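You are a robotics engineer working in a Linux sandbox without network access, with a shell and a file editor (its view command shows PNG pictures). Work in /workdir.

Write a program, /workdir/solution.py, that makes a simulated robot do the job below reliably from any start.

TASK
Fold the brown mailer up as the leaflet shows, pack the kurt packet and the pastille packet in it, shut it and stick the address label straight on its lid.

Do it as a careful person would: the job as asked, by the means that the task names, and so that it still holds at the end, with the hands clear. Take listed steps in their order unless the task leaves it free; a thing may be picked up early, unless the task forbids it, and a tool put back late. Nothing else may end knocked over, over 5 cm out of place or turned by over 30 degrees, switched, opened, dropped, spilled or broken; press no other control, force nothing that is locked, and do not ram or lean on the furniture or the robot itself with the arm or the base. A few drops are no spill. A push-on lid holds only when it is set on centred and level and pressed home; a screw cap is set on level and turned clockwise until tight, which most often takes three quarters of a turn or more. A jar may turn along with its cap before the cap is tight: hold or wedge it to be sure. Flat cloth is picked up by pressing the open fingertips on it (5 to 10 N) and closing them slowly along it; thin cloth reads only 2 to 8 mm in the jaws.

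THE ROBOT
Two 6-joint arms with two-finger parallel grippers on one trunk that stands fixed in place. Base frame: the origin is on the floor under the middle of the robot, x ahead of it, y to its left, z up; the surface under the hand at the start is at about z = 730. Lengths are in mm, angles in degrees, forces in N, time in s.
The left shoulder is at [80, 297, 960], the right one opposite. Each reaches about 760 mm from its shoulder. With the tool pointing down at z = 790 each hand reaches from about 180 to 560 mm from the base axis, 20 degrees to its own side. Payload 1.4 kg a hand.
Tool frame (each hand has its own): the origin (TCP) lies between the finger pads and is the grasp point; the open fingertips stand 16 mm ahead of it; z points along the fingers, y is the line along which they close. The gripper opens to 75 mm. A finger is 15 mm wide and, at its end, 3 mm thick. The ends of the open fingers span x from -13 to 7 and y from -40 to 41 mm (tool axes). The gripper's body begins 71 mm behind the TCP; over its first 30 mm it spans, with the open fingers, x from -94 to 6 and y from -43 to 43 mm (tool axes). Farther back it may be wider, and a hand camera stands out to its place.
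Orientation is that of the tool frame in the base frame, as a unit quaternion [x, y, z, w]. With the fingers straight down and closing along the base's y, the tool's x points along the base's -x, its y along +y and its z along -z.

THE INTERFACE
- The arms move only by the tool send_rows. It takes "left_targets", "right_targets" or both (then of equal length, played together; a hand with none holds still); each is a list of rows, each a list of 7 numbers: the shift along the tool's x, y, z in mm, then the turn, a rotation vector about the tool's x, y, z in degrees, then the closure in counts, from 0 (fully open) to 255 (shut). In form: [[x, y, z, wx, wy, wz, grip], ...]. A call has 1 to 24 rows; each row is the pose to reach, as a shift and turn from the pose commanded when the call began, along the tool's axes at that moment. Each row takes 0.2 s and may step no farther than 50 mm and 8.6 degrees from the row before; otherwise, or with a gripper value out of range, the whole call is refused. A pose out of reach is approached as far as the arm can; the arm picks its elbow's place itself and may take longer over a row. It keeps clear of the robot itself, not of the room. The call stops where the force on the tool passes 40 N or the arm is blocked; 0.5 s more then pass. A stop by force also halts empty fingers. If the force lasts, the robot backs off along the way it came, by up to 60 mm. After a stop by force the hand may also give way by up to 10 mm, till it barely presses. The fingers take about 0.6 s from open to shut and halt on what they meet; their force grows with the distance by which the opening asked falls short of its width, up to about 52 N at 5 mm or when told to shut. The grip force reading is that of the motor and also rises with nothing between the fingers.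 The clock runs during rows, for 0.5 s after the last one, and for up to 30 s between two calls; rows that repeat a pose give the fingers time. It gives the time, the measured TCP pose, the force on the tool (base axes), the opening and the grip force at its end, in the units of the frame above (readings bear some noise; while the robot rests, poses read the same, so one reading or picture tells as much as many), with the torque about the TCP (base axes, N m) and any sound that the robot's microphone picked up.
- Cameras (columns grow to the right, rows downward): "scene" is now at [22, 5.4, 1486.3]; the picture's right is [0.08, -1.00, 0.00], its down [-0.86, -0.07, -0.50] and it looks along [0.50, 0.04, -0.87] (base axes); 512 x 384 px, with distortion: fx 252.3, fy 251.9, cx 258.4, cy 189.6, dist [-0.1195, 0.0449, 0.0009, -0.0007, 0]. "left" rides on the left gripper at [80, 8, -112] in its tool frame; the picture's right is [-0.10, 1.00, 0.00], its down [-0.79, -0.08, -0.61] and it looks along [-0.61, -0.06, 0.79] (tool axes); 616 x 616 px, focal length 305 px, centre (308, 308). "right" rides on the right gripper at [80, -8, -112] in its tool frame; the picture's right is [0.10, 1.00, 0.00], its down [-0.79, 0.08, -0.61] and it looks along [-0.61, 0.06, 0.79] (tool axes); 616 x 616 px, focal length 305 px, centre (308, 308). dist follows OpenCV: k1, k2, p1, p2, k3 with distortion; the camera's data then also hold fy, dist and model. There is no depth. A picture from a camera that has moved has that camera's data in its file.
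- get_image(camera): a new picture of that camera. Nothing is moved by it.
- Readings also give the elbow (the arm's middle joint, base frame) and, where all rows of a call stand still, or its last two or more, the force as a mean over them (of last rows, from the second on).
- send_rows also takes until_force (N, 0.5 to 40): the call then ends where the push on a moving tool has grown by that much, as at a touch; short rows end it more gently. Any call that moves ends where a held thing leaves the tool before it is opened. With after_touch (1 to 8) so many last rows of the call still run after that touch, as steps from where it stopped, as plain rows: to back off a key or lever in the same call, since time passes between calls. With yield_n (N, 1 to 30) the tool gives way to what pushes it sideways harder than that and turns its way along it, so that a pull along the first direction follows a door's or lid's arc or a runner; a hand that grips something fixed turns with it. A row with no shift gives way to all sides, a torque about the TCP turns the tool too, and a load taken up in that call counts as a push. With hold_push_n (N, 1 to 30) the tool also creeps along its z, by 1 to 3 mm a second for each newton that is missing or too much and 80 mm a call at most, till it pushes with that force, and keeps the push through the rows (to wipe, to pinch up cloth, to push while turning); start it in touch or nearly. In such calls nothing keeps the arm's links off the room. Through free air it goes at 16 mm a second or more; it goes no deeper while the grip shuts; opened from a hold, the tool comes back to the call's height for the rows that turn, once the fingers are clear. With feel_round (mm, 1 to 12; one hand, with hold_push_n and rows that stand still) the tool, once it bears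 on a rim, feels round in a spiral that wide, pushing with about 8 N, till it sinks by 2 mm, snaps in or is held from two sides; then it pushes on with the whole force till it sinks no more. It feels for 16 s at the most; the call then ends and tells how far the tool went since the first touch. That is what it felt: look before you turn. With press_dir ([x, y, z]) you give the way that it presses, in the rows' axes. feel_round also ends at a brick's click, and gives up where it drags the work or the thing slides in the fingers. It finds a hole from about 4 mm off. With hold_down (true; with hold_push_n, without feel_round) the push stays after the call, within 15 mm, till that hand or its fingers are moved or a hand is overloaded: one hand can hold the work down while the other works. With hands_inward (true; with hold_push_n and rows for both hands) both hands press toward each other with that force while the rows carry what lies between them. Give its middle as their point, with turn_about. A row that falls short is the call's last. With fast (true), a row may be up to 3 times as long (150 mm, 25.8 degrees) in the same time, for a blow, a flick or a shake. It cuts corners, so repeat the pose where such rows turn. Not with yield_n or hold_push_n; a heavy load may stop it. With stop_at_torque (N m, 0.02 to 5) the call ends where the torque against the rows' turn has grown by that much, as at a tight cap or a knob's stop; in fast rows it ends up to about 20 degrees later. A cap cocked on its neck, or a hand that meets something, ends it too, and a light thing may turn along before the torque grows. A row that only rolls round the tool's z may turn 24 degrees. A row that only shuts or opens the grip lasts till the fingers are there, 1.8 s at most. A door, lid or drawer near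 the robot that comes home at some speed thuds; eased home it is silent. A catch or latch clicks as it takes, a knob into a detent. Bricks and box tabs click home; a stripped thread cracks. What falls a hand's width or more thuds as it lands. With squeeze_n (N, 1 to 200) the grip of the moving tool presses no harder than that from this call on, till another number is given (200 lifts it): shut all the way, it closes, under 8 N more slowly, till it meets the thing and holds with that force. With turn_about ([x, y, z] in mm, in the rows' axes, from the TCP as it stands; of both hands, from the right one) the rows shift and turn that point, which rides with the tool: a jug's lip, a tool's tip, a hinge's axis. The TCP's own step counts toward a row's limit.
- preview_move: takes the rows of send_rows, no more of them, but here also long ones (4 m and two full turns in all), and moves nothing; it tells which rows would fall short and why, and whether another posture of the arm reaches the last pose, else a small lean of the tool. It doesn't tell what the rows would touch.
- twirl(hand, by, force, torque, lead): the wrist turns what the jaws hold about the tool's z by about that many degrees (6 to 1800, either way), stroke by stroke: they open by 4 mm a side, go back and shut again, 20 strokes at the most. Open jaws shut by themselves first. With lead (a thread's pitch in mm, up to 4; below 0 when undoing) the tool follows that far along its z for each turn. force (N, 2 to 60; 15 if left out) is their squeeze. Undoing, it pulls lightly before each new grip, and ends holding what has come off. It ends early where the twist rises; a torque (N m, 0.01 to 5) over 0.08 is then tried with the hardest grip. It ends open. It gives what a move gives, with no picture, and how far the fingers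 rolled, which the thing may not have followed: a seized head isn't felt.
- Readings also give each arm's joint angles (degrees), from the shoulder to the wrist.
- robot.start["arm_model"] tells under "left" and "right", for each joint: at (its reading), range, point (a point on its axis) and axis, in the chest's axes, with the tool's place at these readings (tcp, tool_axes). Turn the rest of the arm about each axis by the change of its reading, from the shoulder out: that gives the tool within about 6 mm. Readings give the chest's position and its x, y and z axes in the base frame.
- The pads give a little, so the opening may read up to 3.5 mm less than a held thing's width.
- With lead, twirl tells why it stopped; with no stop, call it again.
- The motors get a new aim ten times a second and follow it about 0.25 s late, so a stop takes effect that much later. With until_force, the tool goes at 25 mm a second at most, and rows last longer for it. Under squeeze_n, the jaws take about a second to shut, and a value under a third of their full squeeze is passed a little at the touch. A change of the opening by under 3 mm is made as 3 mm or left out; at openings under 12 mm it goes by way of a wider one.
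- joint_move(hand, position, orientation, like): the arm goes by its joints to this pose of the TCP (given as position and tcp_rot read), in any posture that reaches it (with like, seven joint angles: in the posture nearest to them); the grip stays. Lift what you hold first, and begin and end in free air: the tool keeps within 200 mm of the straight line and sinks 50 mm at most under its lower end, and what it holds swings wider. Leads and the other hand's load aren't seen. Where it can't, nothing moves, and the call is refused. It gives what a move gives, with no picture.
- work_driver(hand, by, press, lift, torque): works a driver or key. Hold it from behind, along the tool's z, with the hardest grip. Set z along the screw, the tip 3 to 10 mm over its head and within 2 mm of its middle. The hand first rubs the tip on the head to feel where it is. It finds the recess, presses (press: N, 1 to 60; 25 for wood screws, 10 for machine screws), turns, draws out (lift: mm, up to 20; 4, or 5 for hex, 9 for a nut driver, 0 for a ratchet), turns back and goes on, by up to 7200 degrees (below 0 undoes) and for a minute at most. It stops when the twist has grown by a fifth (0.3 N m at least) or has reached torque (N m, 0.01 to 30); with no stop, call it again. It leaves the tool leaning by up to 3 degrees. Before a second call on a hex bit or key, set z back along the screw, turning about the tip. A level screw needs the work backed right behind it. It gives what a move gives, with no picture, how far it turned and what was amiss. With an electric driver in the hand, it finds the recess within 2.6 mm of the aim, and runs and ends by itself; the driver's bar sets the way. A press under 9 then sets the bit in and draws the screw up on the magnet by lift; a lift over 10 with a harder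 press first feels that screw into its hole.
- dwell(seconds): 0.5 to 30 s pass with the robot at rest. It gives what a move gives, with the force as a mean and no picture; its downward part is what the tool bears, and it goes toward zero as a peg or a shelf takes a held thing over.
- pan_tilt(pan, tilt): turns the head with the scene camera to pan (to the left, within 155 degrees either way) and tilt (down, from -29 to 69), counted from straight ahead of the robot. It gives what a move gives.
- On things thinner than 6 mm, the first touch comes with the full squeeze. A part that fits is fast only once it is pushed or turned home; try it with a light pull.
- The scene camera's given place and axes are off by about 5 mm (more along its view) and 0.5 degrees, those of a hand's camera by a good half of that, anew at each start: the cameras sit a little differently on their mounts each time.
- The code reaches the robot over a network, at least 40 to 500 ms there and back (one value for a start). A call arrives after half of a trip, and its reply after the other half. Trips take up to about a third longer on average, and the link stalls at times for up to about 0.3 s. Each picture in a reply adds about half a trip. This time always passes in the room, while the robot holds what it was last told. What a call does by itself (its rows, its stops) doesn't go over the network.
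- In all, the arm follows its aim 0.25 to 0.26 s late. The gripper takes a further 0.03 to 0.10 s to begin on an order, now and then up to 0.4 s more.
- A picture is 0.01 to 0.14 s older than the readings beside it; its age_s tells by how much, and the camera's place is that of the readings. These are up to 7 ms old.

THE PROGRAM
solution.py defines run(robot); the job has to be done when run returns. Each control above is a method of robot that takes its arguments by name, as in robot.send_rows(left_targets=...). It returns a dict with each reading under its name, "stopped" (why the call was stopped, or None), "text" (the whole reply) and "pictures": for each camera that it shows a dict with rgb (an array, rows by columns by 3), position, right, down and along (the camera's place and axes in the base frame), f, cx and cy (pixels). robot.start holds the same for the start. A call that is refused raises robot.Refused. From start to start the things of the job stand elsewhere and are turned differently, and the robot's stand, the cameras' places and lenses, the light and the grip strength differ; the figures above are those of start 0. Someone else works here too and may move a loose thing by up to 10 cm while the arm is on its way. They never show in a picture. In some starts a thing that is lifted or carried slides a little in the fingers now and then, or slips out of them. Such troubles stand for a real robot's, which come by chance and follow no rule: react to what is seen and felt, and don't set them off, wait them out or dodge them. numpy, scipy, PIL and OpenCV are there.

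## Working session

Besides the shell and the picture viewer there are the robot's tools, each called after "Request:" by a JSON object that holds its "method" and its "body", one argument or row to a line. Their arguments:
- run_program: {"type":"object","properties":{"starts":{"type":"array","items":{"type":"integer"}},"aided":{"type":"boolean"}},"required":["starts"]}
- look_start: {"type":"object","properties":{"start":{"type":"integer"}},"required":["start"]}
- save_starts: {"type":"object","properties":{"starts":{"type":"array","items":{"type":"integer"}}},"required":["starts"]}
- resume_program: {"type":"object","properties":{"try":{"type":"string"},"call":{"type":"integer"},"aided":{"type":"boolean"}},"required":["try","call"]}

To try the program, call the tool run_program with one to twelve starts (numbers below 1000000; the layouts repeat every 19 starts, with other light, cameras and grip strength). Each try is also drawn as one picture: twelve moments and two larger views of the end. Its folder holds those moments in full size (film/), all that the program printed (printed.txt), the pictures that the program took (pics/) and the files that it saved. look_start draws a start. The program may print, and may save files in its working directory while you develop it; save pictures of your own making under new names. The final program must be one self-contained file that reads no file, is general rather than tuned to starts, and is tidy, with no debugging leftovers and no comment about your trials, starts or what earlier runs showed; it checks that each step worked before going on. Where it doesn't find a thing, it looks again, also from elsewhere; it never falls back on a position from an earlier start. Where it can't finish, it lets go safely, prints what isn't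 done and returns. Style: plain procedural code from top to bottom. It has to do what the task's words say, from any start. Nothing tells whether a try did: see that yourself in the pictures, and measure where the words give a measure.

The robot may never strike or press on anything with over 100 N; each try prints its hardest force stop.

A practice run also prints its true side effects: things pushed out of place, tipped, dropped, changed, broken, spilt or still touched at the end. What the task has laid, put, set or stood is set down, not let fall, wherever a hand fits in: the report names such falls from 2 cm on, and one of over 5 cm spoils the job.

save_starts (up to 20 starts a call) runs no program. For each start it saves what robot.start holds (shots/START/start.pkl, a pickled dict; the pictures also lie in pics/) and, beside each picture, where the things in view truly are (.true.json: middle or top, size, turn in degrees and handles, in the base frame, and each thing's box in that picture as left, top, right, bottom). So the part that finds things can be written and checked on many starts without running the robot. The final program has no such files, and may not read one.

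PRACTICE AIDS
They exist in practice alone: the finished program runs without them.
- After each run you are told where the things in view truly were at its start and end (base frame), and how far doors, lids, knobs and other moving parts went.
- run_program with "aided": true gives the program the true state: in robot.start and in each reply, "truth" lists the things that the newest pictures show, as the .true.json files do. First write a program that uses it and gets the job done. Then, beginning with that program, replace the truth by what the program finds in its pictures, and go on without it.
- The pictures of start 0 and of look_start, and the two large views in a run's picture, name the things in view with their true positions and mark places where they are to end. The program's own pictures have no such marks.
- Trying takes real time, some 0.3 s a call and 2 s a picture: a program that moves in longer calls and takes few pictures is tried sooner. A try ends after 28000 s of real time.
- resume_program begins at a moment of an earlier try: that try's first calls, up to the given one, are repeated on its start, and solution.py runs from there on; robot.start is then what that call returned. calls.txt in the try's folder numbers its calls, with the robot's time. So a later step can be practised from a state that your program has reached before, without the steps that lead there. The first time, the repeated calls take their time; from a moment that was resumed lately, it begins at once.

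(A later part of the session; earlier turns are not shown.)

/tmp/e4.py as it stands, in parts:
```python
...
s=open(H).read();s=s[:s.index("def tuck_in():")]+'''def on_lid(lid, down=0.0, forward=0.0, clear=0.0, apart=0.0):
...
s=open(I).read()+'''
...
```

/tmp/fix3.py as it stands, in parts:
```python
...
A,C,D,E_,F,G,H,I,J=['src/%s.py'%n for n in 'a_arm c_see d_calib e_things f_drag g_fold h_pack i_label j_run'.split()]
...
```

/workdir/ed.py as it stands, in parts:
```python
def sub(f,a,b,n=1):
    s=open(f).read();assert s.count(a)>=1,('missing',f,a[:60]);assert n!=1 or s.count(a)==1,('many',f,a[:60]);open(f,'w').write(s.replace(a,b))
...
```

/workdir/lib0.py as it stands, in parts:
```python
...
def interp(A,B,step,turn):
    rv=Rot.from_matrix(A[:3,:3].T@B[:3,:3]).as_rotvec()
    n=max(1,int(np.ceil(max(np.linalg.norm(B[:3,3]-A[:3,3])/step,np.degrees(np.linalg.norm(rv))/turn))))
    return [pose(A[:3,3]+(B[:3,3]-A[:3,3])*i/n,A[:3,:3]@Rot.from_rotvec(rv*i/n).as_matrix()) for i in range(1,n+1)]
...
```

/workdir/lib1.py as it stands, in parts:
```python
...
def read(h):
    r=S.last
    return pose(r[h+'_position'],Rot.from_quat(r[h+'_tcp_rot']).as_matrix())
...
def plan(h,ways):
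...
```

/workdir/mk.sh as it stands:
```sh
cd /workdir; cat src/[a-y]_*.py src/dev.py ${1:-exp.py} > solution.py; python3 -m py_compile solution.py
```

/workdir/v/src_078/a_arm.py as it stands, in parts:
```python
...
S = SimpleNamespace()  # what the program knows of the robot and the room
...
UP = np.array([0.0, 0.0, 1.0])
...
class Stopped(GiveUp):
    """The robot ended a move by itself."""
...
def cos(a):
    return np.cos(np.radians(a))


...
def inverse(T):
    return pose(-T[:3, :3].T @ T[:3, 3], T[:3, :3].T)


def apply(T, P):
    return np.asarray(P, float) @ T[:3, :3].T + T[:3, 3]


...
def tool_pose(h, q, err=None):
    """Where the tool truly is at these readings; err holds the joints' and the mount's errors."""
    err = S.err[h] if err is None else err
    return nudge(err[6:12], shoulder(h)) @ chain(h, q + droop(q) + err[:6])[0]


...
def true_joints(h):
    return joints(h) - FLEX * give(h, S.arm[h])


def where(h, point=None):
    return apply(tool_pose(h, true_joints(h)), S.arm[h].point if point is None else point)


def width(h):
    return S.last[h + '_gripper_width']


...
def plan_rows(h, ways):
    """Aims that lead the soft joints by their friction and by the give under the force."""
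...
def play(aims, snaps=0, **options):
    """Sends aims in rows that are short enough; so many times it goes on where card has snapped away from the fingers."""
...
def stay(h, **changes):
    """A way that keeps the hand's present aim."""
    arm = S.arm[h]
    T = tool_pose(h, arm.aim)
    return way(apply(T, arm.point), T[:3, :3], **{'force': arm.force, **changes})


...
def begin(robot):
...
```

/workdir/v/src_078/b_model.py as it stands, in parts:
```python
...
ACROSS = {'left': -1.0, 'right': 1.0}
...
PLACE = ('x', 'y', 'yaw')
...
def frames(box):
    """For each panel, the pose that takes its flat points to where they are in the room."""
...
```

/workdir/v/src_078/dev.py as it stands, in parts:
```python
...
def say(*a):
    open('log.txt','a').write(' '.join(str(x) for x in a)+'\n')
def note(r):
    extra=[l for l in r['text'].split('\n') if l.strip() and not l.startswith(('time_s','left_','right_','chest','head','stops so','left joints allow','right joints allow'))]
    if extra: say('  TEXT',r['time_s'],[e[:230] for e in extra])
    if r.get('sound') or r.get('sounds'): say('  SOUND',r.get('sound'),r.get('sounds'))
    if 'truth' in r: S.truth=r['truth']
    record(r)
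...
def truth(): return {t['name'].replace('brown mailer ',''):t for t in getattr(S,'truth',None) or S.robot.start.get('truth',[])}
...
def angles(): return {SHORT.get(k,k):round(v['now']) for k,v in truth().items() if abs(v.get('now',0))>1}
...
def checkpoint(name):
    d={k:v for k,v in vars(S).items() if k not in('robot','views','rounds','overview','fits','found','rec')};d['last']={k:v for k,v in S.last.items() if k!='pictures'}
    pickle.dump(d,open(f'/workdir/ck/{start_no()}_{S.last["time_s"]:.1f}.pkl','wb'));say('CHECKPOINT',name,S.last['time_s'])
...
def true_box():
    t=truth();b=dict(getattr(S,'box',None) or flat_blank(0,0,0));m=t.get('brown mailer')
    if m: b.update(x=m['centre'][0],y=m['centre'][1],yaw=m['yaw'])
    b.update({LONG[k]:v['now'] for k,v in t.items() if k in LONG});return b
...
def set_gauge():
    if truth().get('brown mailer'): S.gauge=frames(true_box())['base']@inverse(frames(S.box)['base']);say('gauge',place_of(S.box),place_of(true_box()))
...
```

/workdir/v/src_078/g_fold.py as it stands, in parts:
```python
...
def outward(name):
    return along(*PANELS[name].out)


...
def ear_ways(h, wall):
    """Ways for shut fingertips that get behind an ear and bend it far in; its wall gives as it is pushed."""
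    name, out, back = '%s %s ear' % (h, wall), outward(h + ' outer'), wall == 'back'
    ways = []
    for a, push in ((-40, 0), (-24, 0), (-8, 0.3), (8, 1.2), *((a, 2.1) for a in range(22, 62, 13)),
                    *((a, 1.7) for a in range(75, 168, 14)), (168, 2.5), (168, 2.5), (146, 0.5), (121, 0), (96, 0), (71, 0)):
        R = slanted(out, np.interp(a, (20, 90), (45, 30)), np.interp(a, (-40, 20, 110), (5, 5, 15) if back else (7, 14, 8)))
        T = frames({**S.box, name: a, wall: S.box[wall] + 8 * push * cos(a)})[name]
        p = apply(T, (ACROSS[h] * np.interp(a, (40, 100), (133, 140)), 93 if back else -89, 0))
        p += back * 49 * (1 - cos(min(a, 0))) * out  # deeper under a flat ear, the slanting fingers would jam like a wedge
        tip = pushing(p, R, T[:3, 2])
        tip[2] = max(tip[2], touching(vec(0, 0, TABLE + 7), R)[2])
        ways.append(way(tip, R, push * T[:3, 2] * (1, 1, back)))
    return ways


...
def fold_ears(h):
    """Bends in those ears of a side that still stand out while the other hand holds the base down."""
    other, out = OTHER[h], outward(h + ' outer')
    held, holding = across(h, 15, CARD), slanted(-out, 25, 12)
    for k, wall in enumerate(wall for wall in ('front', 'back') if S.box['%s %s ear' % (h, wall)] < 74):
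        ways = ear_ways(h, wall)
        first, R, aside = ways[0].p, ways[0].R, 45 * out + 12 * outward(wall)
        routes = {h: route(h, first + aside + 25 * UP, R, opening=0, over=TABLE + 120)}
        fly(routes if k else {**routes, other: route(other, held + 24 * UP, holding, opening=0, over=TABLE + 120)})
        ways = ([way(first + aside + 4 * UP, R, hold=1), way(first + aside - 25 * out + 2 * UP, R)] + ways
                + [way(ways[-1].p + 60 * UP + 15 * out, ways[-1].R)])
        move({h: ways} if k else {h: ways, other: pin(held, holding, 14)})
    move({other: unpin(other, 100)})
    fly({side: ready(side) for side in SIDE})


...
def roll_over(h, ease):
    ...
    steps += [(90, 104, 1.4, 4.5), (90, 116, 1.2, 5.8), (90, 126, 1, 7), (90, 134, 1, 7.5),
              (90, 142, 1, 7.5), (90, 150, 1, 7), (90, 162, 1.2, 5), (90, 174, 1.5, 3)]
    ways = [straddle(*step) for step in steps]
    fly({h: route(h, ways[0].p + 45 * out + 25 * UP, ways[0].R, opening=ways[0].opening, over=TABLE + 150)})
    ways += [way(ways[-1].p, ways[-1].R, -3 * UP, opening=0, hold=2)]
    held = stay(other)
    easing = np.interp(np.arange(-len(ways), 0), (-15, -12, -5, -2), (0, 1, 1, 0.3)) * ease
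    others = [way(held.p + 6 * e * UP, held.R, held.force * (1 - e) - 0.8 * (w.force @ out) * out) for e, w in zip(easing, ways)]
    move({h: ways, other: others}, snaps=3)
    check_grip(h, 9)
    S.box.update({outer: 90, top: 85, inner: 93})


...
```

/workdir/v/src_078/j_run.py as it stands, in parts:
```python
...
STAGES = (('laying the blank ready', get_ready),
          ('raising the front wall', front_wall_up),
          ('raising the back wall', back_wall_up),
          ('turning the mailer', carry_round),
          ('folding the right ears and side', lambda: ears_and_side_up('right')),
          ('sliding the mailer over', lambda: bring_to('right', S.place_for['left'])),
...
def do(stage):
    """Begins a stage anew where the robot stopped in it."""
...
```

```bash
cd /workdir && for r in 074 075 076 077; do for d in runs/${r}_start*; do echo -n "${d#runs/} "; grep -E "^ +(ends|roll) l|^  ends|eased" $d/log.txt | head -3 | sed -e 's/tab x.*tip/tip/; s/tilt.*//' | tr -s ' ' | tr '\n' '|'; grep -E "held" $d/log.txt | head -1 | sed 's/.*box/box/' | cut -c1-0; echo; done; done | cut -c1-230; grep -n "ease" v/src_077/g_fold.py
```

```text
074_start251  ends 5 4.701364396451822| ends l t393.1 o38.7 t0.7 i0.0 F92.1 B37.5 tip [-65 -59 40] | roll l t408.8 o90.0 t70.5 i109.6 F88.0 B88.0 tip [-96 4 12] |
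074_start253  ends 5 4.481274862419923| ends l t468.8 o37.7 t0.7 i0.0 F92.1 B38.1 tip [-58 -67 42] | roll l t485.1 o90.3 t69.9 i110.1 F88.0 B88.0 tip [-91 -8 11] |
074_start254  ends 5 3.2643499338396396| ends l t342.1 o37.9 t0.6 i0.0 F92.1 B37.2 tip [-61 -62 41] | roll l t356.8 o90.3 t68.8 i111.2 F88.0 B88.0 tip [-95 -1 10] |
074_start255  ends 5 4.7636417148908095| ends l t370.6 o38.4 t0.7 i0.0 F92.1 B81.6 tip [-63 -59 42] | roll l t385.4 o90.0 t65.0 i114.8 F91.2 B88.0 tip [-95 1 12] |
074_start256  ends 5 6.9196034265576145| ends l t342.8 o37.7 t0.6 i0.0 F92.1 B38.0 tip [-67 -60 42] | roll l t357.3 o90.3 t80.8 i99.6 F88.0 B88.0 tip [-97 2 10] |
074_start258  ends 5 4.096817784208611| ends l t351.6 o37.8 t0.7 i0.0 F92.1 B39.1 tip [-61 -58 44] | roll l t366.5 o90.3 t69.9 i110.2 F88.0 B88.0 tip [-92 1 9] |
074_start259  ends 5 5.837343970147344| ends l t370.3 o39.1 t1.0 i0.0 F92.1 B39.0 tip [-67 -56 41] | roll l t384.8 o90.0 t75.1 i105.2 F88.0 B88.0 tip [-101 -3 7] |
074_start262 
074_start264 
074_start267  ends 5 7.007308907162724| ends l t373.9 o37.4 t0.4 i0.0 F92.1 B37.6 tip [-66 -59 42] | roll l t388.9 o90.5 t56.3 i123.0 F89.5 B88.0 tip [-102 8 23] |
074_start271  ends 5 6.766669268050578| ends l t375.2 o37.1 t0.5 i0.0 F92.1 B38.1 tip [-63 -66 42] | roll l t390.1 o90.3 t71.5 i108.7 F85.7 B88.0 tip [-98 -11 8] |
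074_start276  ends 5 2.832727364967809| ends l t473.9 o39.6 t1.0 i0.0 F92.1 B38.7 tip [-67 -59 40] | roll l t491.1 o90.2 t68.5 i111.6 F90.6 B88.0 tip [-101 -3 8] |
075_start279  ends 5 3.449641882841888| ends l t369.3 o37.9 t0.6 i0.0 F92.1 B88.8 tip [-67 -61 41] | roll l t384.8 o90.2 t80.1 i100.3 F88.0 B86.4 tip [-98 10 10] |
075_start280  ends 5 2.6054142305127925| ends l t427.8 o38.1 t0.6 i0.0 F92.1 B38.2 tip [-68 -64 43] | roll l t443.4 o90.1 t71.0 i109.1 F88.0 B88.0 tip [-98 2 9] |
075_start281  ends 5 2.7838369889236674| ends l t343.6 o37.3 t0.6 i0.0 F92.1 B40.5 tip [-62 -61 42] | roll l t357.9 o90.0 t75.3 i105.0 F88.0 B88.0 tip [-93 6 9] |
075_start282  ends 5 4.96314338526156| ends l t377.2 o37.1 t0.5 i0.0 F92.1 B40.5 tip [-67 -67 42] | roll l t392.9 o90.0 t78.9 i101.5 F88.0 B88.0 tip [-95 2 11] |
075_start283  ends 5 4.447016950407715| ends l t390.7 o37.6 t0.5 i0.0 F92.1 B45.3 tip [-67 -64 40] | roll l t406.1 o90.1 t62.1 i117.5 F88.0 B88.0 tip [-101 8 11] |
075_start284  ends 5 -1.766066061805418| ends l t456.6 o37.4 t0.5 i0.0 F92.1 B38.3 tip [-64 -62 42] | ends 9 -1.229337129231567|
075_start285  ends 5 2.5634195337154324| ends l t345.4 o37.6 t0.5 i0.0 F92.1 B38.9 tip [-64 -64 43] | roll l t360.3 o90.1 t70.3 i109.8 F88.0 B88.0 tip [-97 -1 10] |
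075_start286  ends 5 2.9660031028294043| ends l t382.4 o37.3 t0.5 i0.0 F92.1 B40.0 tip [-67 -57 42] | roll l t397.0 o90.1 t71.5 i108.7 F88.0 B88.0 tip [-98 6 9] |
075_start287  ends 5 2.1619494994993147| ends l t392.3 o37.6 t0.7 i0.0 F92.1 B40.0 tip [-65 -60 42] | roll l t406.5 o90.1 t74.3 i106.0 F88.0 B88.0 tip [-99 2 7] |
075_start288  ends 5 2.786675288738479| ends l t363.5 o38.1 t0.7 i0.0 F92.1 B38.3 tip [-65 -58 43] | roll l t377.7 o90.3 t76.3 i104.0 F88.0 B88.0 tip [-99 6 9] |
075_start290  ends 5 2.3485643108529075| ends l t448.9 o37.7 t0.5 i0.0 F92.1 B38.2 tip [-67 -62 40] | roll l t464.4 o90.2 t69.7 i110.4 F91.2 B88.0 tip [-101 -5 6] |
075_start295  ends 5 4.962369725587678| ends l t473.3 o39.5 t1.0 i0.0 F91.6 B38.5 tip [-64 -60 42] | roll l t487.8 o90.0 t70.8 i109.4 F87.6 B88.0 tip [-100 -9 4] |
076_start279  ends 6.0 3.7111094729085607| ends l t365.7 o37.6 t0.7 i0.0 F92.1 B91.6 tip [-64 -58 42] | roll l t380.5 o90.1 t74.6 i105.7 F88.1 B88.0 tip [-98 10 8] |
076_start283  ends 9.0 4.999724613713511| ends l t393.2 o37.3 t0.5 i0.0 F92.1 B46.8 tip [-65 -64 41] | roll l t408.6 o90.1 t72.5 i107.7 F88.0 B88.0 tip [-101 6 8] |
076_start284  ends 6.0 -0.7441424118630948| ends l t481.9 o38.2 t0.7 i0.0 F92.1 B38.5 tip [-64 -60 41] | roll l t497.9 o90.0 t75.3 i105.0 F88.0 B88.0 tip [-98 3 7] |
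076_start285  ends 7.0 1.4019522089879501| ends l t355.7 o37.5 t0.6 i0.0 F92.1 B38.6 tip [-66 -63 41] | roll l t370.8 o90.2 t70.9 i109.2 F88.0 B88.0 tip [-97 9 10] |
076_start295  ends 8.0 2.6787017414109187| ends l t368.1 o39.5 t1.2 i0.0 F92.1 B38.6 tip [-64 -59 41] | roll l t382.9 o90.2 t70.7 i109.4 F88.0 B88.0 tip [-98 8 8] |
076_start308  ends 9.0 3.7150296221176404| ends l t369.4 o38.7 t0.8 i0.0 F92.1 B39.3 tip [-65 -58 42] | roll l t384.7 o90.3 t76.6 i103.7 F88.0 B88.0 tip [-94 16 9] |
076_start310  ends 7.0 4.377123605821453| ends l t355.7 o38.2 t0.7 i0.0 F92.0 B37.4 tip [-66 -64 43] | roll l t370.1 o90.1 t63.3 i116.4 F88.0 B88.0 tip [-96 13 9] |
076_start311  ends 8.0 -1.4947301049736552| ends l t350.2 o37.5 t0.6 i0.0 F92.1 B38.7 tip [-60 -71 42] | roll l t364.6 o90.1 t76.1 i104.3 F88.0 B88.0 tip [-94 -2 8] |
076_start312  ends 8.0 0.9082875683400289| ends l t480.2 o38.0 t0.6 i0.0 F92.1 B88.1 tip [-66 -63 42] | roll l t496.0 o89.9 t71.8 i108.4 F88.0 B87.1 tip [-99 6 8] |
076_start313  ends 8.0 1.7033402015189267| ends l t337.9 o37.8 t0.7 i0.0 F92.1 B37.3 tip [-61 -63 42] | roll l t352.0 o90.2 t69.7 i110.4 F88.0 B88.0 tip [-97 6 11] |
076_start315  ends 6.0 2.128862188665039| ends l t381.8 o38.1 t0.7 i0.0 F92.1 B37.9 tip [-69 -58 41] | roll l t397.0 o90.4 t10.3 i7.0 F88.0 B91.3 tip [-135 25 1] |
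076_start316 
077_start284  ends 9.0 -0.24497855006984537| ends l t462.2 o37.1 t0.6 i0.0 F92.1 B38.6 tip [-64 -61 41] | eased off -0.05000000000000071 -0.3969299740477936|
077_start308  ends 6.0 3.2148148781097916| ends l t365.0 o38.8 t0.8 i0.0 F92.1 B40.1 tip [-62 -59 41] | eased off -0.05000000000000071 1.7805391312400616|
077_start310  ends 10.0 2.557095601758988| ends l t352.8 o37.9 t0.8 i0.0 F92.1 B39.0 tip [-63 -63 41] | eased off -0.05000000000000071 1.1585265976154915|
077_start315  ends 6.0 1.6106014288660617| ends l t378.4 o37.9 t0.7 i0.0 F92.1 B38.1 tip [-69 -57 41] | eased off 0.04999999999999938 2.738940171036006|
077_start316  ends 11.0 2.4039513241183386| ends l t389.8 o38.5 t0.7 i0.0 F92.1 B39.4 tip [-62 -58 42] | eased off -0.05000000000000071 0.5896549080114255|
077_start323  ends 6.0 -1.2790812647367602| ends l t348.3 o36.9 t0.5 i0.0 F92.1 B38.1 tip [-63 -60 41] | eased off -0.05000000000000071 0.7071327522394313|
077_start324  ends 9.0 3.3618195822110692| ends l t436.4 o37.0 t0.5 i0.0 F92.1 B38.1 tip [-64 -58 42] | eased off -0.05000000000000071 1.3821697503855148|
077_start325  ends 7.0 0.7809334255350677| ends l t411.8 o37.8 t0.5 i0.0 F92.1 B39.9 tip [-68 -67 42] | eased off -0.05000000000000071 2.0922151908421256|
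077_start326  ends 8.0 3.258151442680628| ends l t359.6 o37.6 t0.7 i0.0 F92.1 B37.8 tip [-65 -58 42] | eased off -0.05000000000000071 0.8187812680314437|
077_start330  ends 9.0 -0.2669792530024324| ends l t370.6 o37.5 t0.5 i0.0 F92.1 B37.5 tip [-57 -66 42] | eased off 0.09999999999999942 2.7407392940915543|
077_start333  ends 14.0 2.574260608285954| ends l t374.6 o39.4 t1.0 i0.0 F92.1 B38.9 tip [-65 -62 42] | eased off -0.05000000000000071 1.7570795946124917|
077_start338  ends 7.0 2.57709413283726| ends l t350.9 o37.0 t0.6 i0.0 F92.1 B42.8 tip [-64 -60 42] | eased off 0.5999999999999999 2.812165651729515|
26:    """A point of a panel, a share of the way from its crease to the given edge, with the panel at this angle."""
28:    p = edge - panel.out * ((edge - panel.crease) @ panel.out) * (1 - reach) - under * UP
58:    """Gets a finger under the raised tuck and lifts it till the back wall's crease gives."""
75:    """Creases the blank's back so far that the tuck stands this high off the table."""
111:    """The angle round a panel's crease at which the fingertip stands."""
113:    p = apply(inverse(frames(S.box)[panel.parent]), where(h)) - panel.crease
223:    places = [[np.interp(t, np.linspace(0, 1, len(path)), c) for c in path.T] for t in eased(length, 1)]
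297:    """Ways for a finger that lies under a side flap: they bend the flap upright, ease it back and leave it."""
326:        to_crease = unit(np.cross(out, np.cross(at(0, 64, 0) - p, out)))
327:        return way(p + above * UP, R, press * (0.8 * (1 - share) * (to_crease + UP) - UP), **more)
338:    ease_off(h, 2.6)
342:def ease_off(h, rise):
349:    say('  eased off',share,where(h)[2]-low);fine(OTHER[h],'off')
357:def roll_over(h, ease):
384:    easing = np.interp(np.arange(-len(ways), 0), (-15, -12, -5, -2), (0, 1, 1, 0.3)) * ease
398:        move({h: stay(h, hold=1)}, squeeze_n=squeeze);fine(h,'eased')
432:    for t in eased(max(np.linalg.norm((goal - start)[:2]) / 20, abs(goal[2] - start[2]) / 5), 1):
448:    for t in eased(max(np.linalg.norm((goal - start)[:2]) / 15, abs(goal[2] - start[2]) / 4), 1):cut: invalid decreasing range
Try 'cut --help' for more information.
cut: invalid decreasing range
Try 'cut --help' for more information.
cut: invalid decreasing range
Try 'cut --help' for more information.
cut: invalid decreasing range
Try 'cut --help' for more information.
cut: invalid decreasing range
Try 'cut --help' for more information.
cut: invalid decreasing range
Try 'cut --help' for more information.
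cut: invalid decreasing range
Try 'cut --help' for more information.
cut: invalid decreasing range
Try 'cut --help' for more information.
cut: invalid decreasing range
Try 'cut --help' for more information.
cut: invalid decreasing range
Try 'cut --help' for more information.
cut: invalid decreasing range
Try 'cut --help' for more information.
cut: invalid decreasing range
Try 'cut --help' for more information.
cut: invalid decreasing range
Try 'cut --help' for more information.
cut: invalid decreasing range
Try 'cut --help' for more information.
cut: invalid decreasing range
Try 'cut --help' for more information.
cut: invalid decreasing range
Try 'cut --help' for more information.
cut: invalid decreasing range
Try 'cut --help' for more information.
cut: invalid decreasing range
Try 'cut --help' for more information.
cut: invalid decreasing range
Try 'cut --help' for more information.
cut: invalid decreasing range
Try 'cut --help' for more information.
cut: invalid decreasing range
Try 'cut --help' for more information.
cut: invalid decreasing range
Try 'cut --help' for more information.
cut: invalid decreasing range
Try 'cut --help' for more information.
cut: invalid decreasing range
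Try 'cut --help' for more information.
cut: invalid decreasing range
Try 'cut --help' for more information.
cut: invalid decreasing range
Try 'cut --help' for more information.
cut: invalid decreasing range
Try 'cut --help' for more information.
cut: invalid decreasing range
Try 'cut --help' for more information.
cut: invalid decreasing range
Try 'cut --help' for more information.
cut: invalid decreasing range
Try 'cut --help' for more information.
cut: invalid decreasing range
Try 'cut --help' for more information.
cut: invalid decreasing range
Try 'cut --help' for more information.
cut: invalid decreasing range
Try 'cut --help' for more information.
cut: invalid decreasing range
Try 'cut --help' for more information.
cut: invalid decreasing range
Try 'cut --help' for more information.
cut: invalid decreasing range
Try 'cut --help' for more information.
cut: invalid decreasing range
Try 'cut --help' for more information.
cut: invalid decreasing range
Try 'cut --help' for more information.
cut: invalid decreasing range
Try 'cut --help' for more information.
cut: invalid decreasing range
Try 'cut --help' for more information.
cut: invalid decreasing range
Try 'cut --help' for more information.
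cut: invalid decreasing range
Try 'cut --help' for more information.
cut: invalid decreasing range
Try 'cut --help' for more information.
cut: invalid decreasing range
Try 'cut --help' for more information.
cut: invalid decreasing range
Try 'cut --help' for more information.
cut: invalid decreasing range
Try 'cut --help' for more information.
cut: invalid decreasing range
Try 'cut --help' for more information.
cut: invalid decreasing range
Try 'cut --help' for more information.
```

```bash
cd /workdir && for d in runs/077_start*; do echo "${d#runs/} "; grep -E "^ +(off|roll) l|FAILED" $d/log.txt | head -4 | sed -e 's/tab x.*tip/tip/; s/boxtilt.*//' | tr -s ' ' ; grep -E "roll_over" $d/trace.txt | sed -n 2p; done | cut -c1-200; grep -E "hold_ends|roll_over" runs/076_start315/trace.txt | head -8;  grep -E "hold_ends|roll_over" runs/076_start308/trace.txt | head -8; sed -n 1,60p v/mock.py
```

```text
077_start284 
 FAILED an arm met something
 FAILED {'left front ear': 86, 'left back ear': 1}
 off l t485.9 o37.1 t0.5 i0.6 F66.7 B91.5 tip [-101 -63 100] tilt -23 w29.5 g0 
 roll l t497.8 o90.6 t26.7 i48.2 F88.0 B88.0 tip [-113 31 46] tilt 9 w0.0 g43 
497.8 roll_over L -113,31,46 o-9,21,22 f-2,2,8 w0 R 98,18,41 o14,4,1 f3,0,3 w2 box 457,-60,731,-110,0 beL94 beR86 feL94 iL48 oL91 tL27 wL1
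077_start308 
 off l t386.3 o38.7 t0.8 i0.9 F68.4 B88.3 tip [-95 -56 101] tilt -24 w29.6 g0 
 roll l t398.2 o89.9 t52.6 i118.6 F88.0 B88.0 tip [-94 31 34] tilt 2 w13.0 g46 
398.2 roll_over L -96,26,34 o7,-4,11 f-2,-8,16 w13 R 95,15,42 o11,0,0 f2,2,3 w2 box 436,-31,732,-94,0 beL90 feL90 feR86 iL119 oL90 tL53 wL-1
077_start310 
 off l t370.5 o40.6 t0.8 i0.9 F90.8 B91.6 tip [-97 -64 100] tilt -24 w29.4 g0 
 roll l t382.2 o90.3 t70.0 i110.1 F88.0 B88.0 tip [-97 -4 9] tilt 3 w8.7 g43 
382.2 roll_over L -99,-3,9 o-2,-27,-14 f3,-3,13 w8 R 94,12,48 o4,3,6 f2,0,2 w1 box 458,-26,736,-93,4 beL90 beR89 feL90 feR85 iL110 oL90 tL70
077_start315 
 off l t397.5 o37.9 t0.7 i0.7 F68.1 B91.5 tip [-103 -55 99] tilt -24 w29.6 g0 
 roll l t409.4 o90.3 t70.4 i109.7 F88.0 B88.0 tip [-100 19 10] tilt 1 w8.7 g30 
 FAILED stage an arm met something
409.4 roll_over L -97,15,10 o0,-23,-13 f3,0,12 w8 R 92,14,41 o4,-1,0 f2,-1,5 w2 box 437,-37,733,-92,1 beL90 beR90 feL90 feR86 iL110 oL90 tL70
077_start316 
 FAILED an arm met something
 FAILED {'left front ear': 86, 'left back ear': 1}
 off l t408.9 o38.4 t0.7 i0.7 F68.1 B88.6 tip [-98 -59 101] tilt -23 w29.6 g0 
 roll l t420.1 o90.9 t9.4 i103.6 F88.0 B88.0 tip [-91 44 63] tilt 4 w20.0 g55 
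420.1 roll_over L -91,40,63 o20,30,40 f-1,-6,14 w20 R 93,16,44 o16,5,2 f0,2,4 w3 box 456,-24,733,-99,2 beL96 beR91 feL92 feR83 iL104 oL91 tL9 wL-1
077_start323 
 FAILED an arm met something
 FAILED {'left front ear': 87, 'left back ear': 1}
 FAILED an arm met something
 FAILED {'left front ear': 86, 'left back ear': 1}
378.4 roll_over L -95,6,11 o3,-25,-13 f4,-1,12 w8 R 94,19,45 o6,4,7 f2,-1,2 w3 box 447,-35,735,-91,3 beL90 beR90 feL90 feR85 iL112 oL90 tL68
077_start324 
 off l t461.8 o37.0 t0.4 i0.5 F67.8 B90.6 tip [-97 -57 99] tilt -24 w29.5 g0 
 roll l t473.9 o90.3 t69.8 i110.3 F88.0 B88.0 tip [-98 13 11] tilt -1 w8.5 g40 
473.9 roll_over L -97,9,11 o3,-24,-12 f2,-3,14 w8 R 92,11,49 o6,3,6 f1,0,3 w2 box 450,-25,737,-92,4 beL90 beR92 feL90 feR85 iL110 oL90 tL70
077_start325 
 off l t431.2 o37.8 t0.5 i0.6 F67.7 B87.8 tip [-101 -66 99] tilt -24 w29.7 g0 
 FAILED forced
 FAILED lock
 FAILED the right hand missed its grip
437.8 roll_over L -84,21,75 o5,-2,3 f-5,-4,7 w56 R 89,11,41 o-8,-3,2 f2,2,0 w2 box 438,-30,734,-88,2 beL90 beR94 feL90 feR91 iL13 oL90 tL35 wL-1
077_start326 
 FAILED an arm met something
 FAILED {'left front ear': 87, 'left back ear': 0}
 FAILED an arm met something
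 FAILED {'left front ear': 85, 'left back ear': 4}
390.5 roll_over L -98,29,30 o5,-5,7 f-2,-8,13 w9 R 93,15,43 o9,-1,1 f3,0,5 w2 box 435,-55,733,-95,1 beL90 feL90 iL122 oL90 tL56 wL-1
077_start330 
 FAILED an arm met something
 FAILED {'right front ear': 91, 'right back ear': 2}
 FAILED an arm met something
 FAILED {'left front ear': 87, 'left back ear': 3}
397.4 roll_over L -98,8,10 o-1,-24,-13 f3,-1,14 w8 R 92,10,43 o3,4,5 f1,-1,5 w2 box 451,-34,735,-93,4 beL90 feL90 feR86 iL110 oL90 tL70
077_start333 
 off l t393.4 o41.5 t1.0 i1.0 F90.1 B86.9 tip [-97 -65 100] tilt -23 w29.7 g0 
 roll l t404.6 o89.6 t19.3 i110.0 F88.0 B88.0 tip [-89 26 48] tilt 1 w30.8 g43 
 FAILED the left hand missed its grip
 FAILED lock
404.6 roll_over L -87,26,48 o19,15,25 f0,-9,18 w30 R 96,11,44 o15,7,1 f1,4,0 w2 box 465,59,734,-98,1 beL90 beR88 feL90 feR70 iL110 oL90 tL19 wL-1
077_start338 
 off l t358.1 o37.0 t0.6 i0.7 F89.2 B42.8 tip [-97 -59 99] tilt -24 w29.6 g0 
 roll l t369.3 o90.2 t74.2 i106.1 F88.0 B88.0 tip [-99 15 10] tilt 2 w8.5 g57 
369.3 roll_over L -98,12,10 o1,-25,-13 f5,-2,13 w8 R 91,13,41 o4,-3,-1 f1,0,9 w2 box 444,-38,732,-93,0 beL90 beR91 feL90 iL106 oL90 tL74
377.4 hold_ends R 96,61,63 o3,1,-1 f0,-1,4 w2 L -67,-61,42 o1,4,0 f-3,-6,2 w3 box 435,-39,732,-89,0 B39 F92 beR92 feL88 feR88
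381.8 hold_ends R 90,13,38 o3,0,2 f2,-2,18 w2 box 435,-39,731,-90,0 beL88
382.9 hold_ends R 90,12,38 o2,0,1 f3,-2,17 w2 L -67,-62,41 o1,4,0 f0,-4,3 w2 box 435,-39,731,-90,0 
385.3 hold_ends L -100,-58,97 o2,3,0 f1,-1,-4 w29 box 435,-38,731,-90,0 B91
388.7 roll_over L -248,7,53 o1,-9,-5 f1,1,2 w29 box 435,-38,731,-90,0 
397.0 roll_over L -133,21,1 o-9,-40,-22 f-1,-10,14 w0 R 79,14,38 o21,0,0 f4,-1,9 w2 box 428,-70,731,-85,0 beL92 beR103 feL92 feR86 iL7 oL90 tL10
423.0 hold_ends R 94,55,63 o-2,2,0 f0,6,5 w2 L -65,-61,44 o1,3,3 f-3,-3,4 w3 box 442,-162,731,-82,0 B45 beR91
427.4 hold_ends R 91,12,38 o2,1,2 f2,0,14 w2 box 441,-163,731,-82,0 beL88 beR93
365.0 hold_ends R 96,59,67 o2,2,2 f0,1,3 w2 L -66,-64,42 o2,6,1 f-2,-5,4 w3 box 434,-29,731,-89,0 B42 F92 beR91 feL88 feR88
369.4 hold_ends R 94,12,40 o5,2,4 f1,-2,17 w2 box 433,-29,731,-89,0 beL88 beR90
370.5 hold_ends R 94,11,40 o5,2,4 f2,-2,16 w2 L -67,-63,42 o1,6,1 f-1,-4,3 w2 box 434,-29,731,-89,0 
372.9 hold_ends L -103,-61,98 o1,3,2 f0,-2,-4 w29 box 434,-29,731,-89,0 beR91 feR89
376.3 roll_over L -250,9,53 o-1,-9,-5 f1,1,2 w29 box 434,-29,731,-89,0 B91
384.7 roll_over L -96,12,9 o1,-24,-14 f4,-1,14 w8 R 93,13,41 o4,1,3 f1,-2,13 w2 box 436,-28,732,-92,0 beL90 feL90 feR86 iL104 oL90 tL77
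429.5 roll_over R 244,3,50 o0,-10,-8 f0,1,2 w29 box 429,47,732,-90,0 
438.1 roll_over R 98,11,10 o-1,-23,-13 f-5,-1,11 w8 L -95,-8,41 o0,0,1 f2,2,7 w9 box 433,52,732,-88,0 beR90 feR90 iR110 oR90 tR71
# smoke test: runs solution.py against an ideal robot that shows stale pictures; catches crashes only
import sys,pickle,numpy as np,os,copy
start=sys.argv[1];t0=float(sys.argv[2]) if len(sys.argv)>2 else 0
os.makedirs(f'/tmp/mock_start{start}',exist_ok=True);os.chdir(f'/tmp/mock_start{start}');os.system('rm -f log.txt')
G={};exec(compile(open(os.environ.get('SOL','/workdir/solution.py')).read(),'solution.py','exec'),G);S=G['S'];CALLS=[];G.setdefault('truth',dict)
class R:
    class Refused(Exception): pass
    def __init__(s):
        s.start=pickle.load(open(f'/workdir/shots/{int(start)%19}/start.pkl','rb'));s.start['time_s']=t0;s.start.setdefault('truth',[]);s.t=t0;s.n=0;s.pics=0;s.T=None
    def reply(s):
        r=dict(s.start);r.update(text='click click',stopped=None,time_s=round(s.t,1));s.n+=1
        for h,T in s.T.items():
            r[h+'_joint angles']=np.insert(G['plain_joints'](h,T),2,0).tolist();r[h+'_gripper_width']=s.w[h]
        return r
    def init(s):
        if s.T is None: s.T={h:S.arm[h].sent for h in G['SIDE']};s.w={h:S.arm[h].opening for h in G['SIDE']}
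    def send_rows(s,left_targets=None,right_targets=None,**o):
        s.init();f=sys._getframe(1)
        while f.f_code.co_name in('move','go','fly','play'): f=f.f_back
        CALLS.append((f.f_code.co_name,left_targets,right_targets,o))
        for h,rows in(('left',left_targets),('right',right_targets)):
            if rows:
                assert len(rows)<=24;r=np.array(rows[-1],float);s.T[h]=s.T[h]@G['pose'](r[:3],G['turn'](r[3:6]));s.w[h]=max(51 if o.get('squeeze_n')==25 or (s.w[h]==51 and r[6]==255) else 7,75*(1-r[6]/255));n=len(rows)
        s.t+=.2*n+.7;return s.reply()
    def get_image(s,camera):
        s.init();s.t+=.15;s.pics+=1;p=overview_picture() if OV and camera=='scene' else dict(s.start['pictures'][camera])
        if camera!='scene':
            C=s.T[camera]@S.mount[camera];p.update(position=C[:3,3],right=C[:3,0],down=C[:3,1],along=C[:3,2])
        return {'pictures':{camera:p}}
    def joint_move(s,**k): s.t+=1.2;return s.reply()
    def dwell(s,seconds): s.init();s.t+=seconds;return s.reply()
    def pan_tilt(s,**k): s.t+=1;return s.reply()
OUT=eval(os.environ.get('OUT','[]'))
def fit(views,guesses,spread):
    b=dict(guesses[0])
    if b['lid']==76 and OUT: b.update(lid=OUT.pop(),tuck=52)
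    if spread.get('x')==20: b.update({n:b[n]+.9*G['wrap'](g-b[n]) for n,g in zip(G['PLACE'],S.first_place)} if np.abs(G['wrap'](G['place_of'](b)-S.first_place)).max()<40 else {})
    return b,1.0
G['fit_mailer']=fit
LAY=pickle.load(open('/workdir/v/layouts.pkl','rb'))[int(start)%19]
import glob,json
from PIL import Image
OV=[f for f in sorted(glob.glob('/workdir/runs/06[3-9]_start*/pics/002_scene.png')) if int(f.split('start')[1].split('/')[0])%19==int(start)%19]
def overview_picture():
    j=json.load(open(OV[-1][:-4]+'.json'));j=j.get('camera',j);return {**{k:np.array(v) if isinstance(v,list) else v for k,v in j.items()},'rgb':np.array(Image.open(OV[-1]).convert('RGB'))}
def cal(poses):
    if not getattr(S,'box',None): S.box=G['flat_blank'](*LAY['brown mailer']['centre'][:2],LAY['brown mailer']['yaw'])
    S.overview=G['overview']()
    for k,pair in enumerate(zip(*map(poses,G['SIDE']))): G['fly']({h:G['route'](h,p,R,opening=75,over=730+(0 if k else 150))+[G['way'](p,R,hold=1)] for h,(p,R) in zip(G['SIDE'],pair)})
    G['overview']();return True
G['calibration_round']=cal
import itertools;cnt=itertools.count()
G['redness_inside']=lambda:np.full(900,(0,-1,1)[min(next(cnt),2)])
G['label_shows']=lambda:True
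G['true_box']=lambda:dict(S.box)
_ft=G['find_thing']
def ft(view,name,floor=730,near=None):
    if name in getattr(S,'things',{}) and S.things[name]: return S.things[name]
    t=pickle.load(open('/workdir/v/layouts.pkl','rb'))[int(start)%19][name.replace('label','address label')]
    return G['SimpleNamespace'](top=np.r_[t['centre'][:2],730+G['LOOKS'][name].height],yaw=t['yaw'],score=1)
```

```bash
cd /workdir && python3 - <<'E'
import ast,sys
def funcs(d):
    import glob
    out={}
    for f in sorted(glob.glob(d+'/[a-y]_*.py')):
        for n in ast.parse(open(f).read()).body:
            if isinstance(n,ast.FunctionDef):
                if n.body and isinstance(n.body[0],ast.Expr) and isinstance(n.body[0].value,ast.Constant): n.body=n.body[1:]
                out[n.name]=ast.unparse(n)
    return out
A,B=funcs('v/src_076'),funcs('src')
import difflib
for k in ('calibrate','working_poses','calibration_round','fit_mailer','pin'):
    print('##',k)
    for l in difflib.unified_diff(A[k].split('\n'),B[k].split('\n'),n=0,lineterm=''):
        if l[0] in '+-' and l[:3] not in('+++','---'): print(l[:260])
print(A['calibrate_on_blank']);print(B['calibrate_from_afar']);print(B['calibrate_from_near']);print(A['get_ready']);print(B['get_ready'])
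E
sed -n 1,200p src/d_calib.py | sed -n '/^def working_poses/,/^def /p' | head -30
```

```text
## calibrate
-    say('  calibrated', [len(r.sightings) for r in S.rounds], np.percentile(abs(residuals(x)), [50, 90, 99]))
## working_poses
-def working_poses(h):
+def working_poses(h, lift):
-    poses = [(at(x, y, z), slanted(own_side(h), outward, backward)) for x, y, z, outward, backward in poses[h]]
-    return [(p + next((z for z in range(0, 50, 5) if gap_to_things(balls(h, joints_for(h, p + z * UP, R), 75)) > 15), 50) * UP, R) for p, R in poses]
+    poses = [(at(x, y, z + lift), slanted(own_side(h), outward, backward)) for x, y, z, outward, backward in poses[h]]
+    return [(p + next((z for z in range(0, 70, 5) if gap_to_things(balls(h, joints_for(h, p + z * UP, R), 75)) > 16 + lift), 70) * UP, R) for p, R in poses]
## calibration_round
-    S.box = find_mailer(views[0], flat_blank(400, 0, 0))
-    if not S.box:
+    first = find_mailer(views[0], flat_blank(400, 0, 0))
+    if not first:
+    S.box = first
-    again = find_mailer(views[-1], S.box)
-    if not again or abs(wrap(place_of(again) - place_of(S.box))).max() > 2:
+    S.box = find_mailer(views[-1], first) or first
+    if S.box is first or abs(wrap(place_of(S.box) - place_of(first))).max() > 2:
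## fit_mailer
-    S.fits = fits
## pin
-    return [way(p + z * UP, R) for z in (10, 4, 0)] + [way(p, R, -press * UP) for press in (2, (2 * load + 6) / 5, (4 * load + 2) / 5, load, load)]
+    presses = (2, (2 * load + 6) / 5, (4 * load + 2) / 5, load, load)
+    return [way(p + z * UP, R) for z in (10, 4, 0)] + [way(p, R, -press * UP) for press in presses]
def calibrate_on_blank(poses):
    for pan in (None, None, 0, 25, -25):
        if pan is not None:
            heard(S.robot.pan_tilt(pan=pan, tilt=58))
        if calibration_round(poses):
            return
    raise GiveUp('the flat mailer was not found')
def calibrate_from_afar():
    for pan in (None, None, 0, 25, -25):
        if pan is not None:
            heard(S.robot.pan_tilt(pan=pan, tilt=58))
        if calibration_round(far_poses):
            return
    raise GiveUp('the flat mailer was not found')
def calibrate_from_near():
    for lift in (10, 22, 36):
        drag_blank(S.first_place)
        try:
            if calibration_round(lambda h: working_poses(h, lift)):
                return
        except Stopped:
            recover()
            look(x=20, y=20, yaw=10)
def get_ready():
    calibrate_on_blank(far_poses)
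    S.things = {name: find_thing(S.overview, name) for name in LOOKS}
    for name in LOOKS:
        if S.things[name] is None:
            seek(name, 'left' if name in PACKETS else 'right')
    survey(S.overview)
    swept = plan_places()
    say('places', S.first_place, S.place_for)
    park_packets(swept)
    drag_blank(S.first_place)
    calibrate_on_blank(working_poses)
    set_gauge()
    drag_blank(S.first_place)
def get_ready():
    calibrate_from_afar()
    S.things = {name: find_thing(S.overview, name) for name in LOOKS}
    for name in LOOKS:
        if S.things[name] is None:
            seek(name, 'left' if name in PACKETS else 'right')
    survey(S.overview)
    swept = plan_places()
    park_packets(swept)
    calibrate_from_near()
    drag_blank(S.first_place)
def working_poses(h, lift):
    """Poses close over the blank that are like those of the folding."""
    poses = {'left': ((0, 300, 35, 12, 15), (0, 270, 45, 45, 10), (0, 130, 50, 60, 25), (20, 180, 45, 40, 28), (30, 80, 45, 0, 22),
                      (-10, 20, 45, 30, 12), (40, 110, 70, 0, 55), (-70, 190, 50, 10, 0)),
             'right': ((0, 30, 35, 25, 12), (20, -130, 45, 45, 10), (20, -140, 50, 56, 22), (30, -50, 45, 0, 22), (40, -110, 70, 0, 55),
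                       (-20, -150, 50, 35, 10), (60, -130, 60, 40, 28), (-70, -60, 50, 10, 0))}
    poses = [(at(x, y, z + lift), slanted(own_side(h), outward, backward)) for x, y, z, outward, backward in poses[h]]
    return [(p + next((z for z in range(0, 70, 5) if gap_to_things(balls(h, joints_for(h, p + z * UP, R), 75)) > 16 + lift), 70) * UP, R)
            for p, R in poses]


def calibration_round(poses):
```

```bash
cd /workdir && PYTHONPATH=. python3 - <<'E'
from ed import *
f='src/g_fold.py'
sub(f,"""        p = apply(T, (ACROSS[h] * np.interp(a, (40, 100), (133, 140)), 93 if back else -89, 0))
        p += back * 49 * (1 - cos(min(a, 0))) * out  # deeper under a flat ear, the slanting fingers would jam like a wedge
""","""        p = apply(T, (ACROSS[h] * np.interp(a, (40, 100), (133, 140)), np.interp(a, (-24, 35), (109, 93)) if back else -89, 0))
        p += back * 38 * (1 - cos(min(a, 0))) * out  # deeper under a flat ear, the slanting fingers would jam like a wedge
""")
sub(f,"45 * out + 12 * outward(wall)","45 * out + 12 * outward(wall) * (wall == 'front')")
E
cat >> src/dev.py <<'E'

_heard=heard
def heard(r): _heard(r);note(r)
_take_view=take_view
class Spy:
    def __init__(s,robot): s.r=robot
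    def __getattr__(s,k): return getattr(s.r,k)
    def get_image(s,camera):
        r=s.r.get_image(camera=camera)
        if 'truth' in r: S.truth=r['truth']
        return r
_look=look
def look(*guesses,holding=False,**spread):
    _look(*guesses,holding=holding,**spread);t=true_box()
    say('  LOOK t%.0f'%S.last['time_s'],' '.join('%s %.0f(%.0f)'%(n,S.box[n],t[n]) for n in dict.fromkeys(list(PLACE)+[n for g in guesses for n in g])))
_rec2=recover
def recover(first=None):
    say('  RECOVER',first,sys._getframe(1).f_code.co_name,sys.exc_info()[1]);_rec2(first)
def rollrow(tag):
    if not truth().get('brown mailer'): return say('    ',tag,'no truth')
    b=true_box();B=inverse(frames(b)['base'])@getattr(S,'gauge',np.eye(4));T=truth();I=lambda v:','.join('%d'%round(x) for x in v)
    A=lambda k:('%.0f'%T[k]['now'] if k in T else '-')
    q=true_joints('left');P=tool_pose('left',q);w=width('left');s=np.sign(P[:3,1]@-outward('left outer'))
    say('    ',tag,'o%s t%s i%s F%s B%s lid%s w%s'%tuple(map(A,('left outer wall','left wall top','left inner wall','front wall','back wall','lid','left lid wing'))),'ears',*map(A,('left front ear','left back ear','right front ear','right back ear')),
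        'box',I(T['brown mailer']['centre']),'%.0f'%b['yaw'],'%.0f'%T['brown mailer'].get('tilt',0),'in',I(apply(B@P,(4.5,s*w/2,16))),'out',I(apply(B@P,(4.5,-s*w/2,16))),'off',I(B[:3,:3]@(where('left')-stay('left').p)),'R',I(apply(B,where('right'))),'off',I(B[:3,:3]@(where('right')-stay('right').p)))
E
cat > exp.py <<'E'

NAMES='ready front back carry sideR shift sideL lockL lockR pack wings shut label clear'.split()
STEPS=[(n,f) for n,(_,f) in zip(NAMES,STAGES)]
LAST='lockL'
class Enough(Exception): pass
def work():
    for k,(name,f) in enumerate(STEPS):
        S.trace=0;S.only=None
        do(f);S.stage=k+1;checkpoint(name);say('   ',str(angles()).replace("'",'').replace(': ',''))
        if name=='ready': set_gauge()
        if name==LAST: return
def run(robot):
    begin(Spy(robot))
    try: work()
    except (GiveUp,robot.Refused,Enough) as e: say('GAVE UP',e,S.last['time_s'],S.last.get('stopped'))

_move9=move
def move(ways,**o):
    if sys._getframe(1).f_code.co_name=='roll_over' and 'left'==list(ways)[0]:
        S.rolls=getattr(S,'rolls',0)+1;rollrow('r0')
        plans={h:plan_rows(h,w) for h,w in ways.items()};n=max(map(len,plans.values()))
        aims=[{h:plan[min(i,len(plan)-1)] for h,plan in plans.items()} for i in range(n)]
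        say('   rows',{h:len(p) for h,p in plans.items()})
        cuts=[0,4,6,8,10,12,14,17,20,n]
        for a,b in zip(cuts,cuts[1:]):
            ok=play(aims[a:b],**o);rollrow('r%d'%b)
            if not ok: raise Stopped('roll')
        return
    return _move9(ways,**o)
_drop=drop_tabs
def drop_tabs(h):
    raise Enough('rolled')
_lls=lock_left_side
def lock_left_side(*a):
    if getattr(S,'rolls',0)>=2: raise Enough('two rolls')
    _lls(*a)
E
sh mk.sh exp.py; cat mocks.sh; sed -i 's/^/ /' /dev/null; N=0 python3 v/mock.py 7 2>&1 | tail -5; cat /tmp/mock_start7/log.txt | cut -c1-200 | tail -40
```

```text
cd /workdir; for s in $*; do echo $s; done | xargs -P2 -I{} sh -c 'N=400 python3 v/mock.py {} > /tmp/mock_{}.txt 2>&1'
for s in $*; do echo "== $s $(grep -a places /tmp/mock_start$s/log.txt | sed 's/array//g')"; awk '/GAVE|arms|stand$|Error|File|feeder/ || (/friction/ && $6>36 && $4=="move")' /tmp/mock_$s.txt | head -10; done
grep: write error: Broken pipe
mock ok: 304 s, 120 calls, 42 pictures
  TEXT 255.8 ['click click']
  TEXT 258.1 ['click click']
  TEXT 259.4 ['click click']
  TEXT 261.3 ['click click']
  TEXT 266.8 ['click click']
  TEXT 268.5 ['click click']
  TEXT 270.8 ['click click']
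  TEXT 271.9 ['click click']
  LOOK t272 x 436(436) y -22(-22) yaw -90(-90) left outer 39(39) front 68(68) back 39(39)
GRAZE ---- done sideL 271.9
    {}
  GRAZE friction t272 fly right 24 [23. 49. 59. 62. 96. 22.] take_front
  TEXT 275.2 ['click click']
  TEXT 277.5 ['click click']
  TEXT 280.0 ['click click']
  TEXT 284.3 ['click click']
  TEXT 285.4 ['click click']
  TEXT 287.5 ['click click']
  TEXT 290.8 ['click click']
     r0 no truth
   rows {'left': 32, 'right': 25}
  TEXT 292.3 ['click click']
     r4 no truth
  TEXT 293.6 ['click click']
     r6 no truth
  TEXT 294.7 ['click click']
     r8 no truth
  TEXT 295.8 ['click click']
     r10 no truth
  TEXT 296.9 ['click click']
     r12 no truth
  TEXT 298.0 ['click click']
     r14 no truth
  TEXT 299.3 ['click click']
     r17 no truth
  TEXT 300.6 ['click click']
     r20 no truth
  TEXT 303.7 ['click click']
     r32 no truth
GAVE UP rolled 303.7 Nonesed: couldn't edit /dev/null: not a regular file
```

```bash
cd /workdir && cat >> solution.py <<'E'
_m=move
def move(ways,**o):
    if sys._getframe(1).f_code.co_name=='roll_over':
        W=ways['left'];n=0;B=inverse(frames(S.box)['base'])
        for i in range(len(W)):
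            m=len(plan_rows('left',W[:i+1]));print(i,'rows',m-n,'->',m,apply(B,W[i].p).round(),'open %.0f'%W[i].opening,(B[:3,:3]@W[i].force).round(1),'R:',(B[:3,:3]@ways['right'][i].force).round(1),ways['right'][i].p[2].round());n=m
        raise Enough()
    return _m(ways,**o)
E
N=0 python3 v/mock.py 7 2>&1 | tail -30; sh mk.sh exp.py
```

```text
0 rows 2 -> 2 [-200.   16.   33.] open 30 [0. 0. 0.] R: [  0.   0. -10.] 766.0
1 rows 2 -> 4 [-180.   16.   58.] open 30 [0.1 0.  0.1] R: [ -0.1   0.  -10. ] 766.0
2 rows 1 -> 5 [-162.   16.   70.] open 35 [0.6 0.  0.4] R: [ -0.5   0.  -10. ] 766.0
3 rows 1 -> 6 [-142.   16.   77.] open 45 [1.2 0.  0.4] R: [ -1.   0. -10.] 766.0
4 rows 1 -> 7 [-123.   16.   78.] open 53 [1.8 0.  0.2] R: [ -1.4   0.  -10. ] 766.0
5 rows 1 -> 8 [-109.   16.   77.] open 56 [ 3.   0.  -0.3] R: [ -2.4   0.  -10. ] 766.0
6 rows 1 -> 9 [-100.   16.   75.] open 56 [ 4.4  0.  -1.6] R: [ -3.5   0.  -10. ] 766.0
7 rows 1 -> 10 [-94.  16.  72.] open 56 [ 5.  0. -3.] R: [ -4.   0. -10.] 766.0
8 rows 1 -> 11 [-90.  16.  71.] open 53 [ 4.6  0.  -4.1] R: [ -3.7   0.  -10. ] 766.0
9 rows 1 -> 12 [-87.  16.  69.] open 54 [ 3.7  0.  -4.6] R: [ -3.   0. -10.] 766.0
10 rows 1 -> 13 [-83.  16.  66.] open 54 [ 2.8  0.  -4.4] R: [ -2.2   0.  -10. ] 766.0
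11 rows 1 -> 14 [-80.  16.  63.] open 53 [ 2.   0.  -4.2] R: [-1.6  0.  -6.7] 768.0
12 rows 1 -> 15 [-80.  16.  63.] open 53 [ 2.   0.  -4.2] R: [-1.6  0.  -3.3] 770.0
13 rows 1 -> 16 [-80.  16.  63.] open 53 [ 2.   0.  -4.2] R: [-1.6  0.   0. ] 772.0
14 rows 1 -> 17 [-80.  16.  63.] open 53 [ 2.   0.  -4.2] R: [-1.6  0.   0. ] 772.0
15 rows 2 -> 19 [-77.  16.  58.] open 51 [ 1.7  0.  -4. ] R: [-1.4  0.   0. ] 772.0
16 rows 2 -> 21 [-76.  16.  54.] open 49 [ 1.4  0.  -4.5] R: [-1.1  0.   0. ] 772.0
17 rows 2 -> 23 [-76.  19.  48.] open 47 [ 1.2  0.  -5.8] R: [-1.  0.  0.] 772.0
18 rows 1 -> 24 [-78.  25.  41.] open 43 [ 1.  0. -7.] R: [-0.8  0.   0. ] 772.0
19 rows 1 -> 25 [-80.  29.  37.] open 40 [ 1.   0.  -7.5] R: [-0.8  0.   0. ] 772.0
20 rows 1 -> 26 [-82.  33.  32.] open 35 [ 1.   0.  -7.5] R: [-0.8  0.   0. ] 772.0
21 rows 1 -> 27 [-84.  38.  29.] open 31 [ 1.  0. -7.] R: [-0.8  0.  -2.3] 771.0
22 rows 1 -> 28 [-88.  43.  25.] open 23 [ 1.2  0.  -5. ] R: [-1.   0.  -4.7] 769.0
23 rows 1 -> 29 [-93.  43.  23.] open 14 [ 1.5  0.  -3. ] R: [-1.2  0.  -7. ] 768.0
24 rows 3 -> 32 [-93.  43.  23.] open 0 [ 0.  0. -3.] R: [ 0.  0. -7.] 768.0
mock ok: 291 s, 111 calls, 42 pictures
```

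```bash
cd /workdir && PYTHONPATH=. python3 - <<'E'
from ed import *
f='src/g_fold.py'
sub(f,"""    easing = np.interp(np.arange(-len(ways), 0), (-15, -12, -5, -2), (0, 1, 1, 0.3)) * ease
""","""    easing = np.interp(np.arange(-len(ways), 0), (-14, -11, -7, -4), (0, 1, 1, 0.3)) * ease
""")
sub(f,"move({h: ways, other: others}, snaps=3)","move({h: ways, other: [held] * 2 + others}, snaps=3)")
E
sh mk.sh exp.py; N=0 python3 v/mock.py 7 2>&1 | tail -1; grep -a "GRAZE.*fold_ears" /tmp/mock_start7/log.txt | cut -c1-160; rm -rf v/src_079; cp -r src v/src_079
```

```text
mock ok: 304 s, 120 calls, 42 pictures
  GRAZE friction t181 fly right 33 [ 8. 62. 47. 55. 46. 16.] fold_ears
  GRAZE friction t184 move right 29 [13. 72. 51. 36. 48. 22.] fold_ears
  GRAZE friction t238 fly left 36 [ 2. 63. 44. 63. 45.  8.] fold_ears
  GRAZE friction t241 move left 30 [ 2. 72. 51. 47. 45.  8.] fold_ears
```

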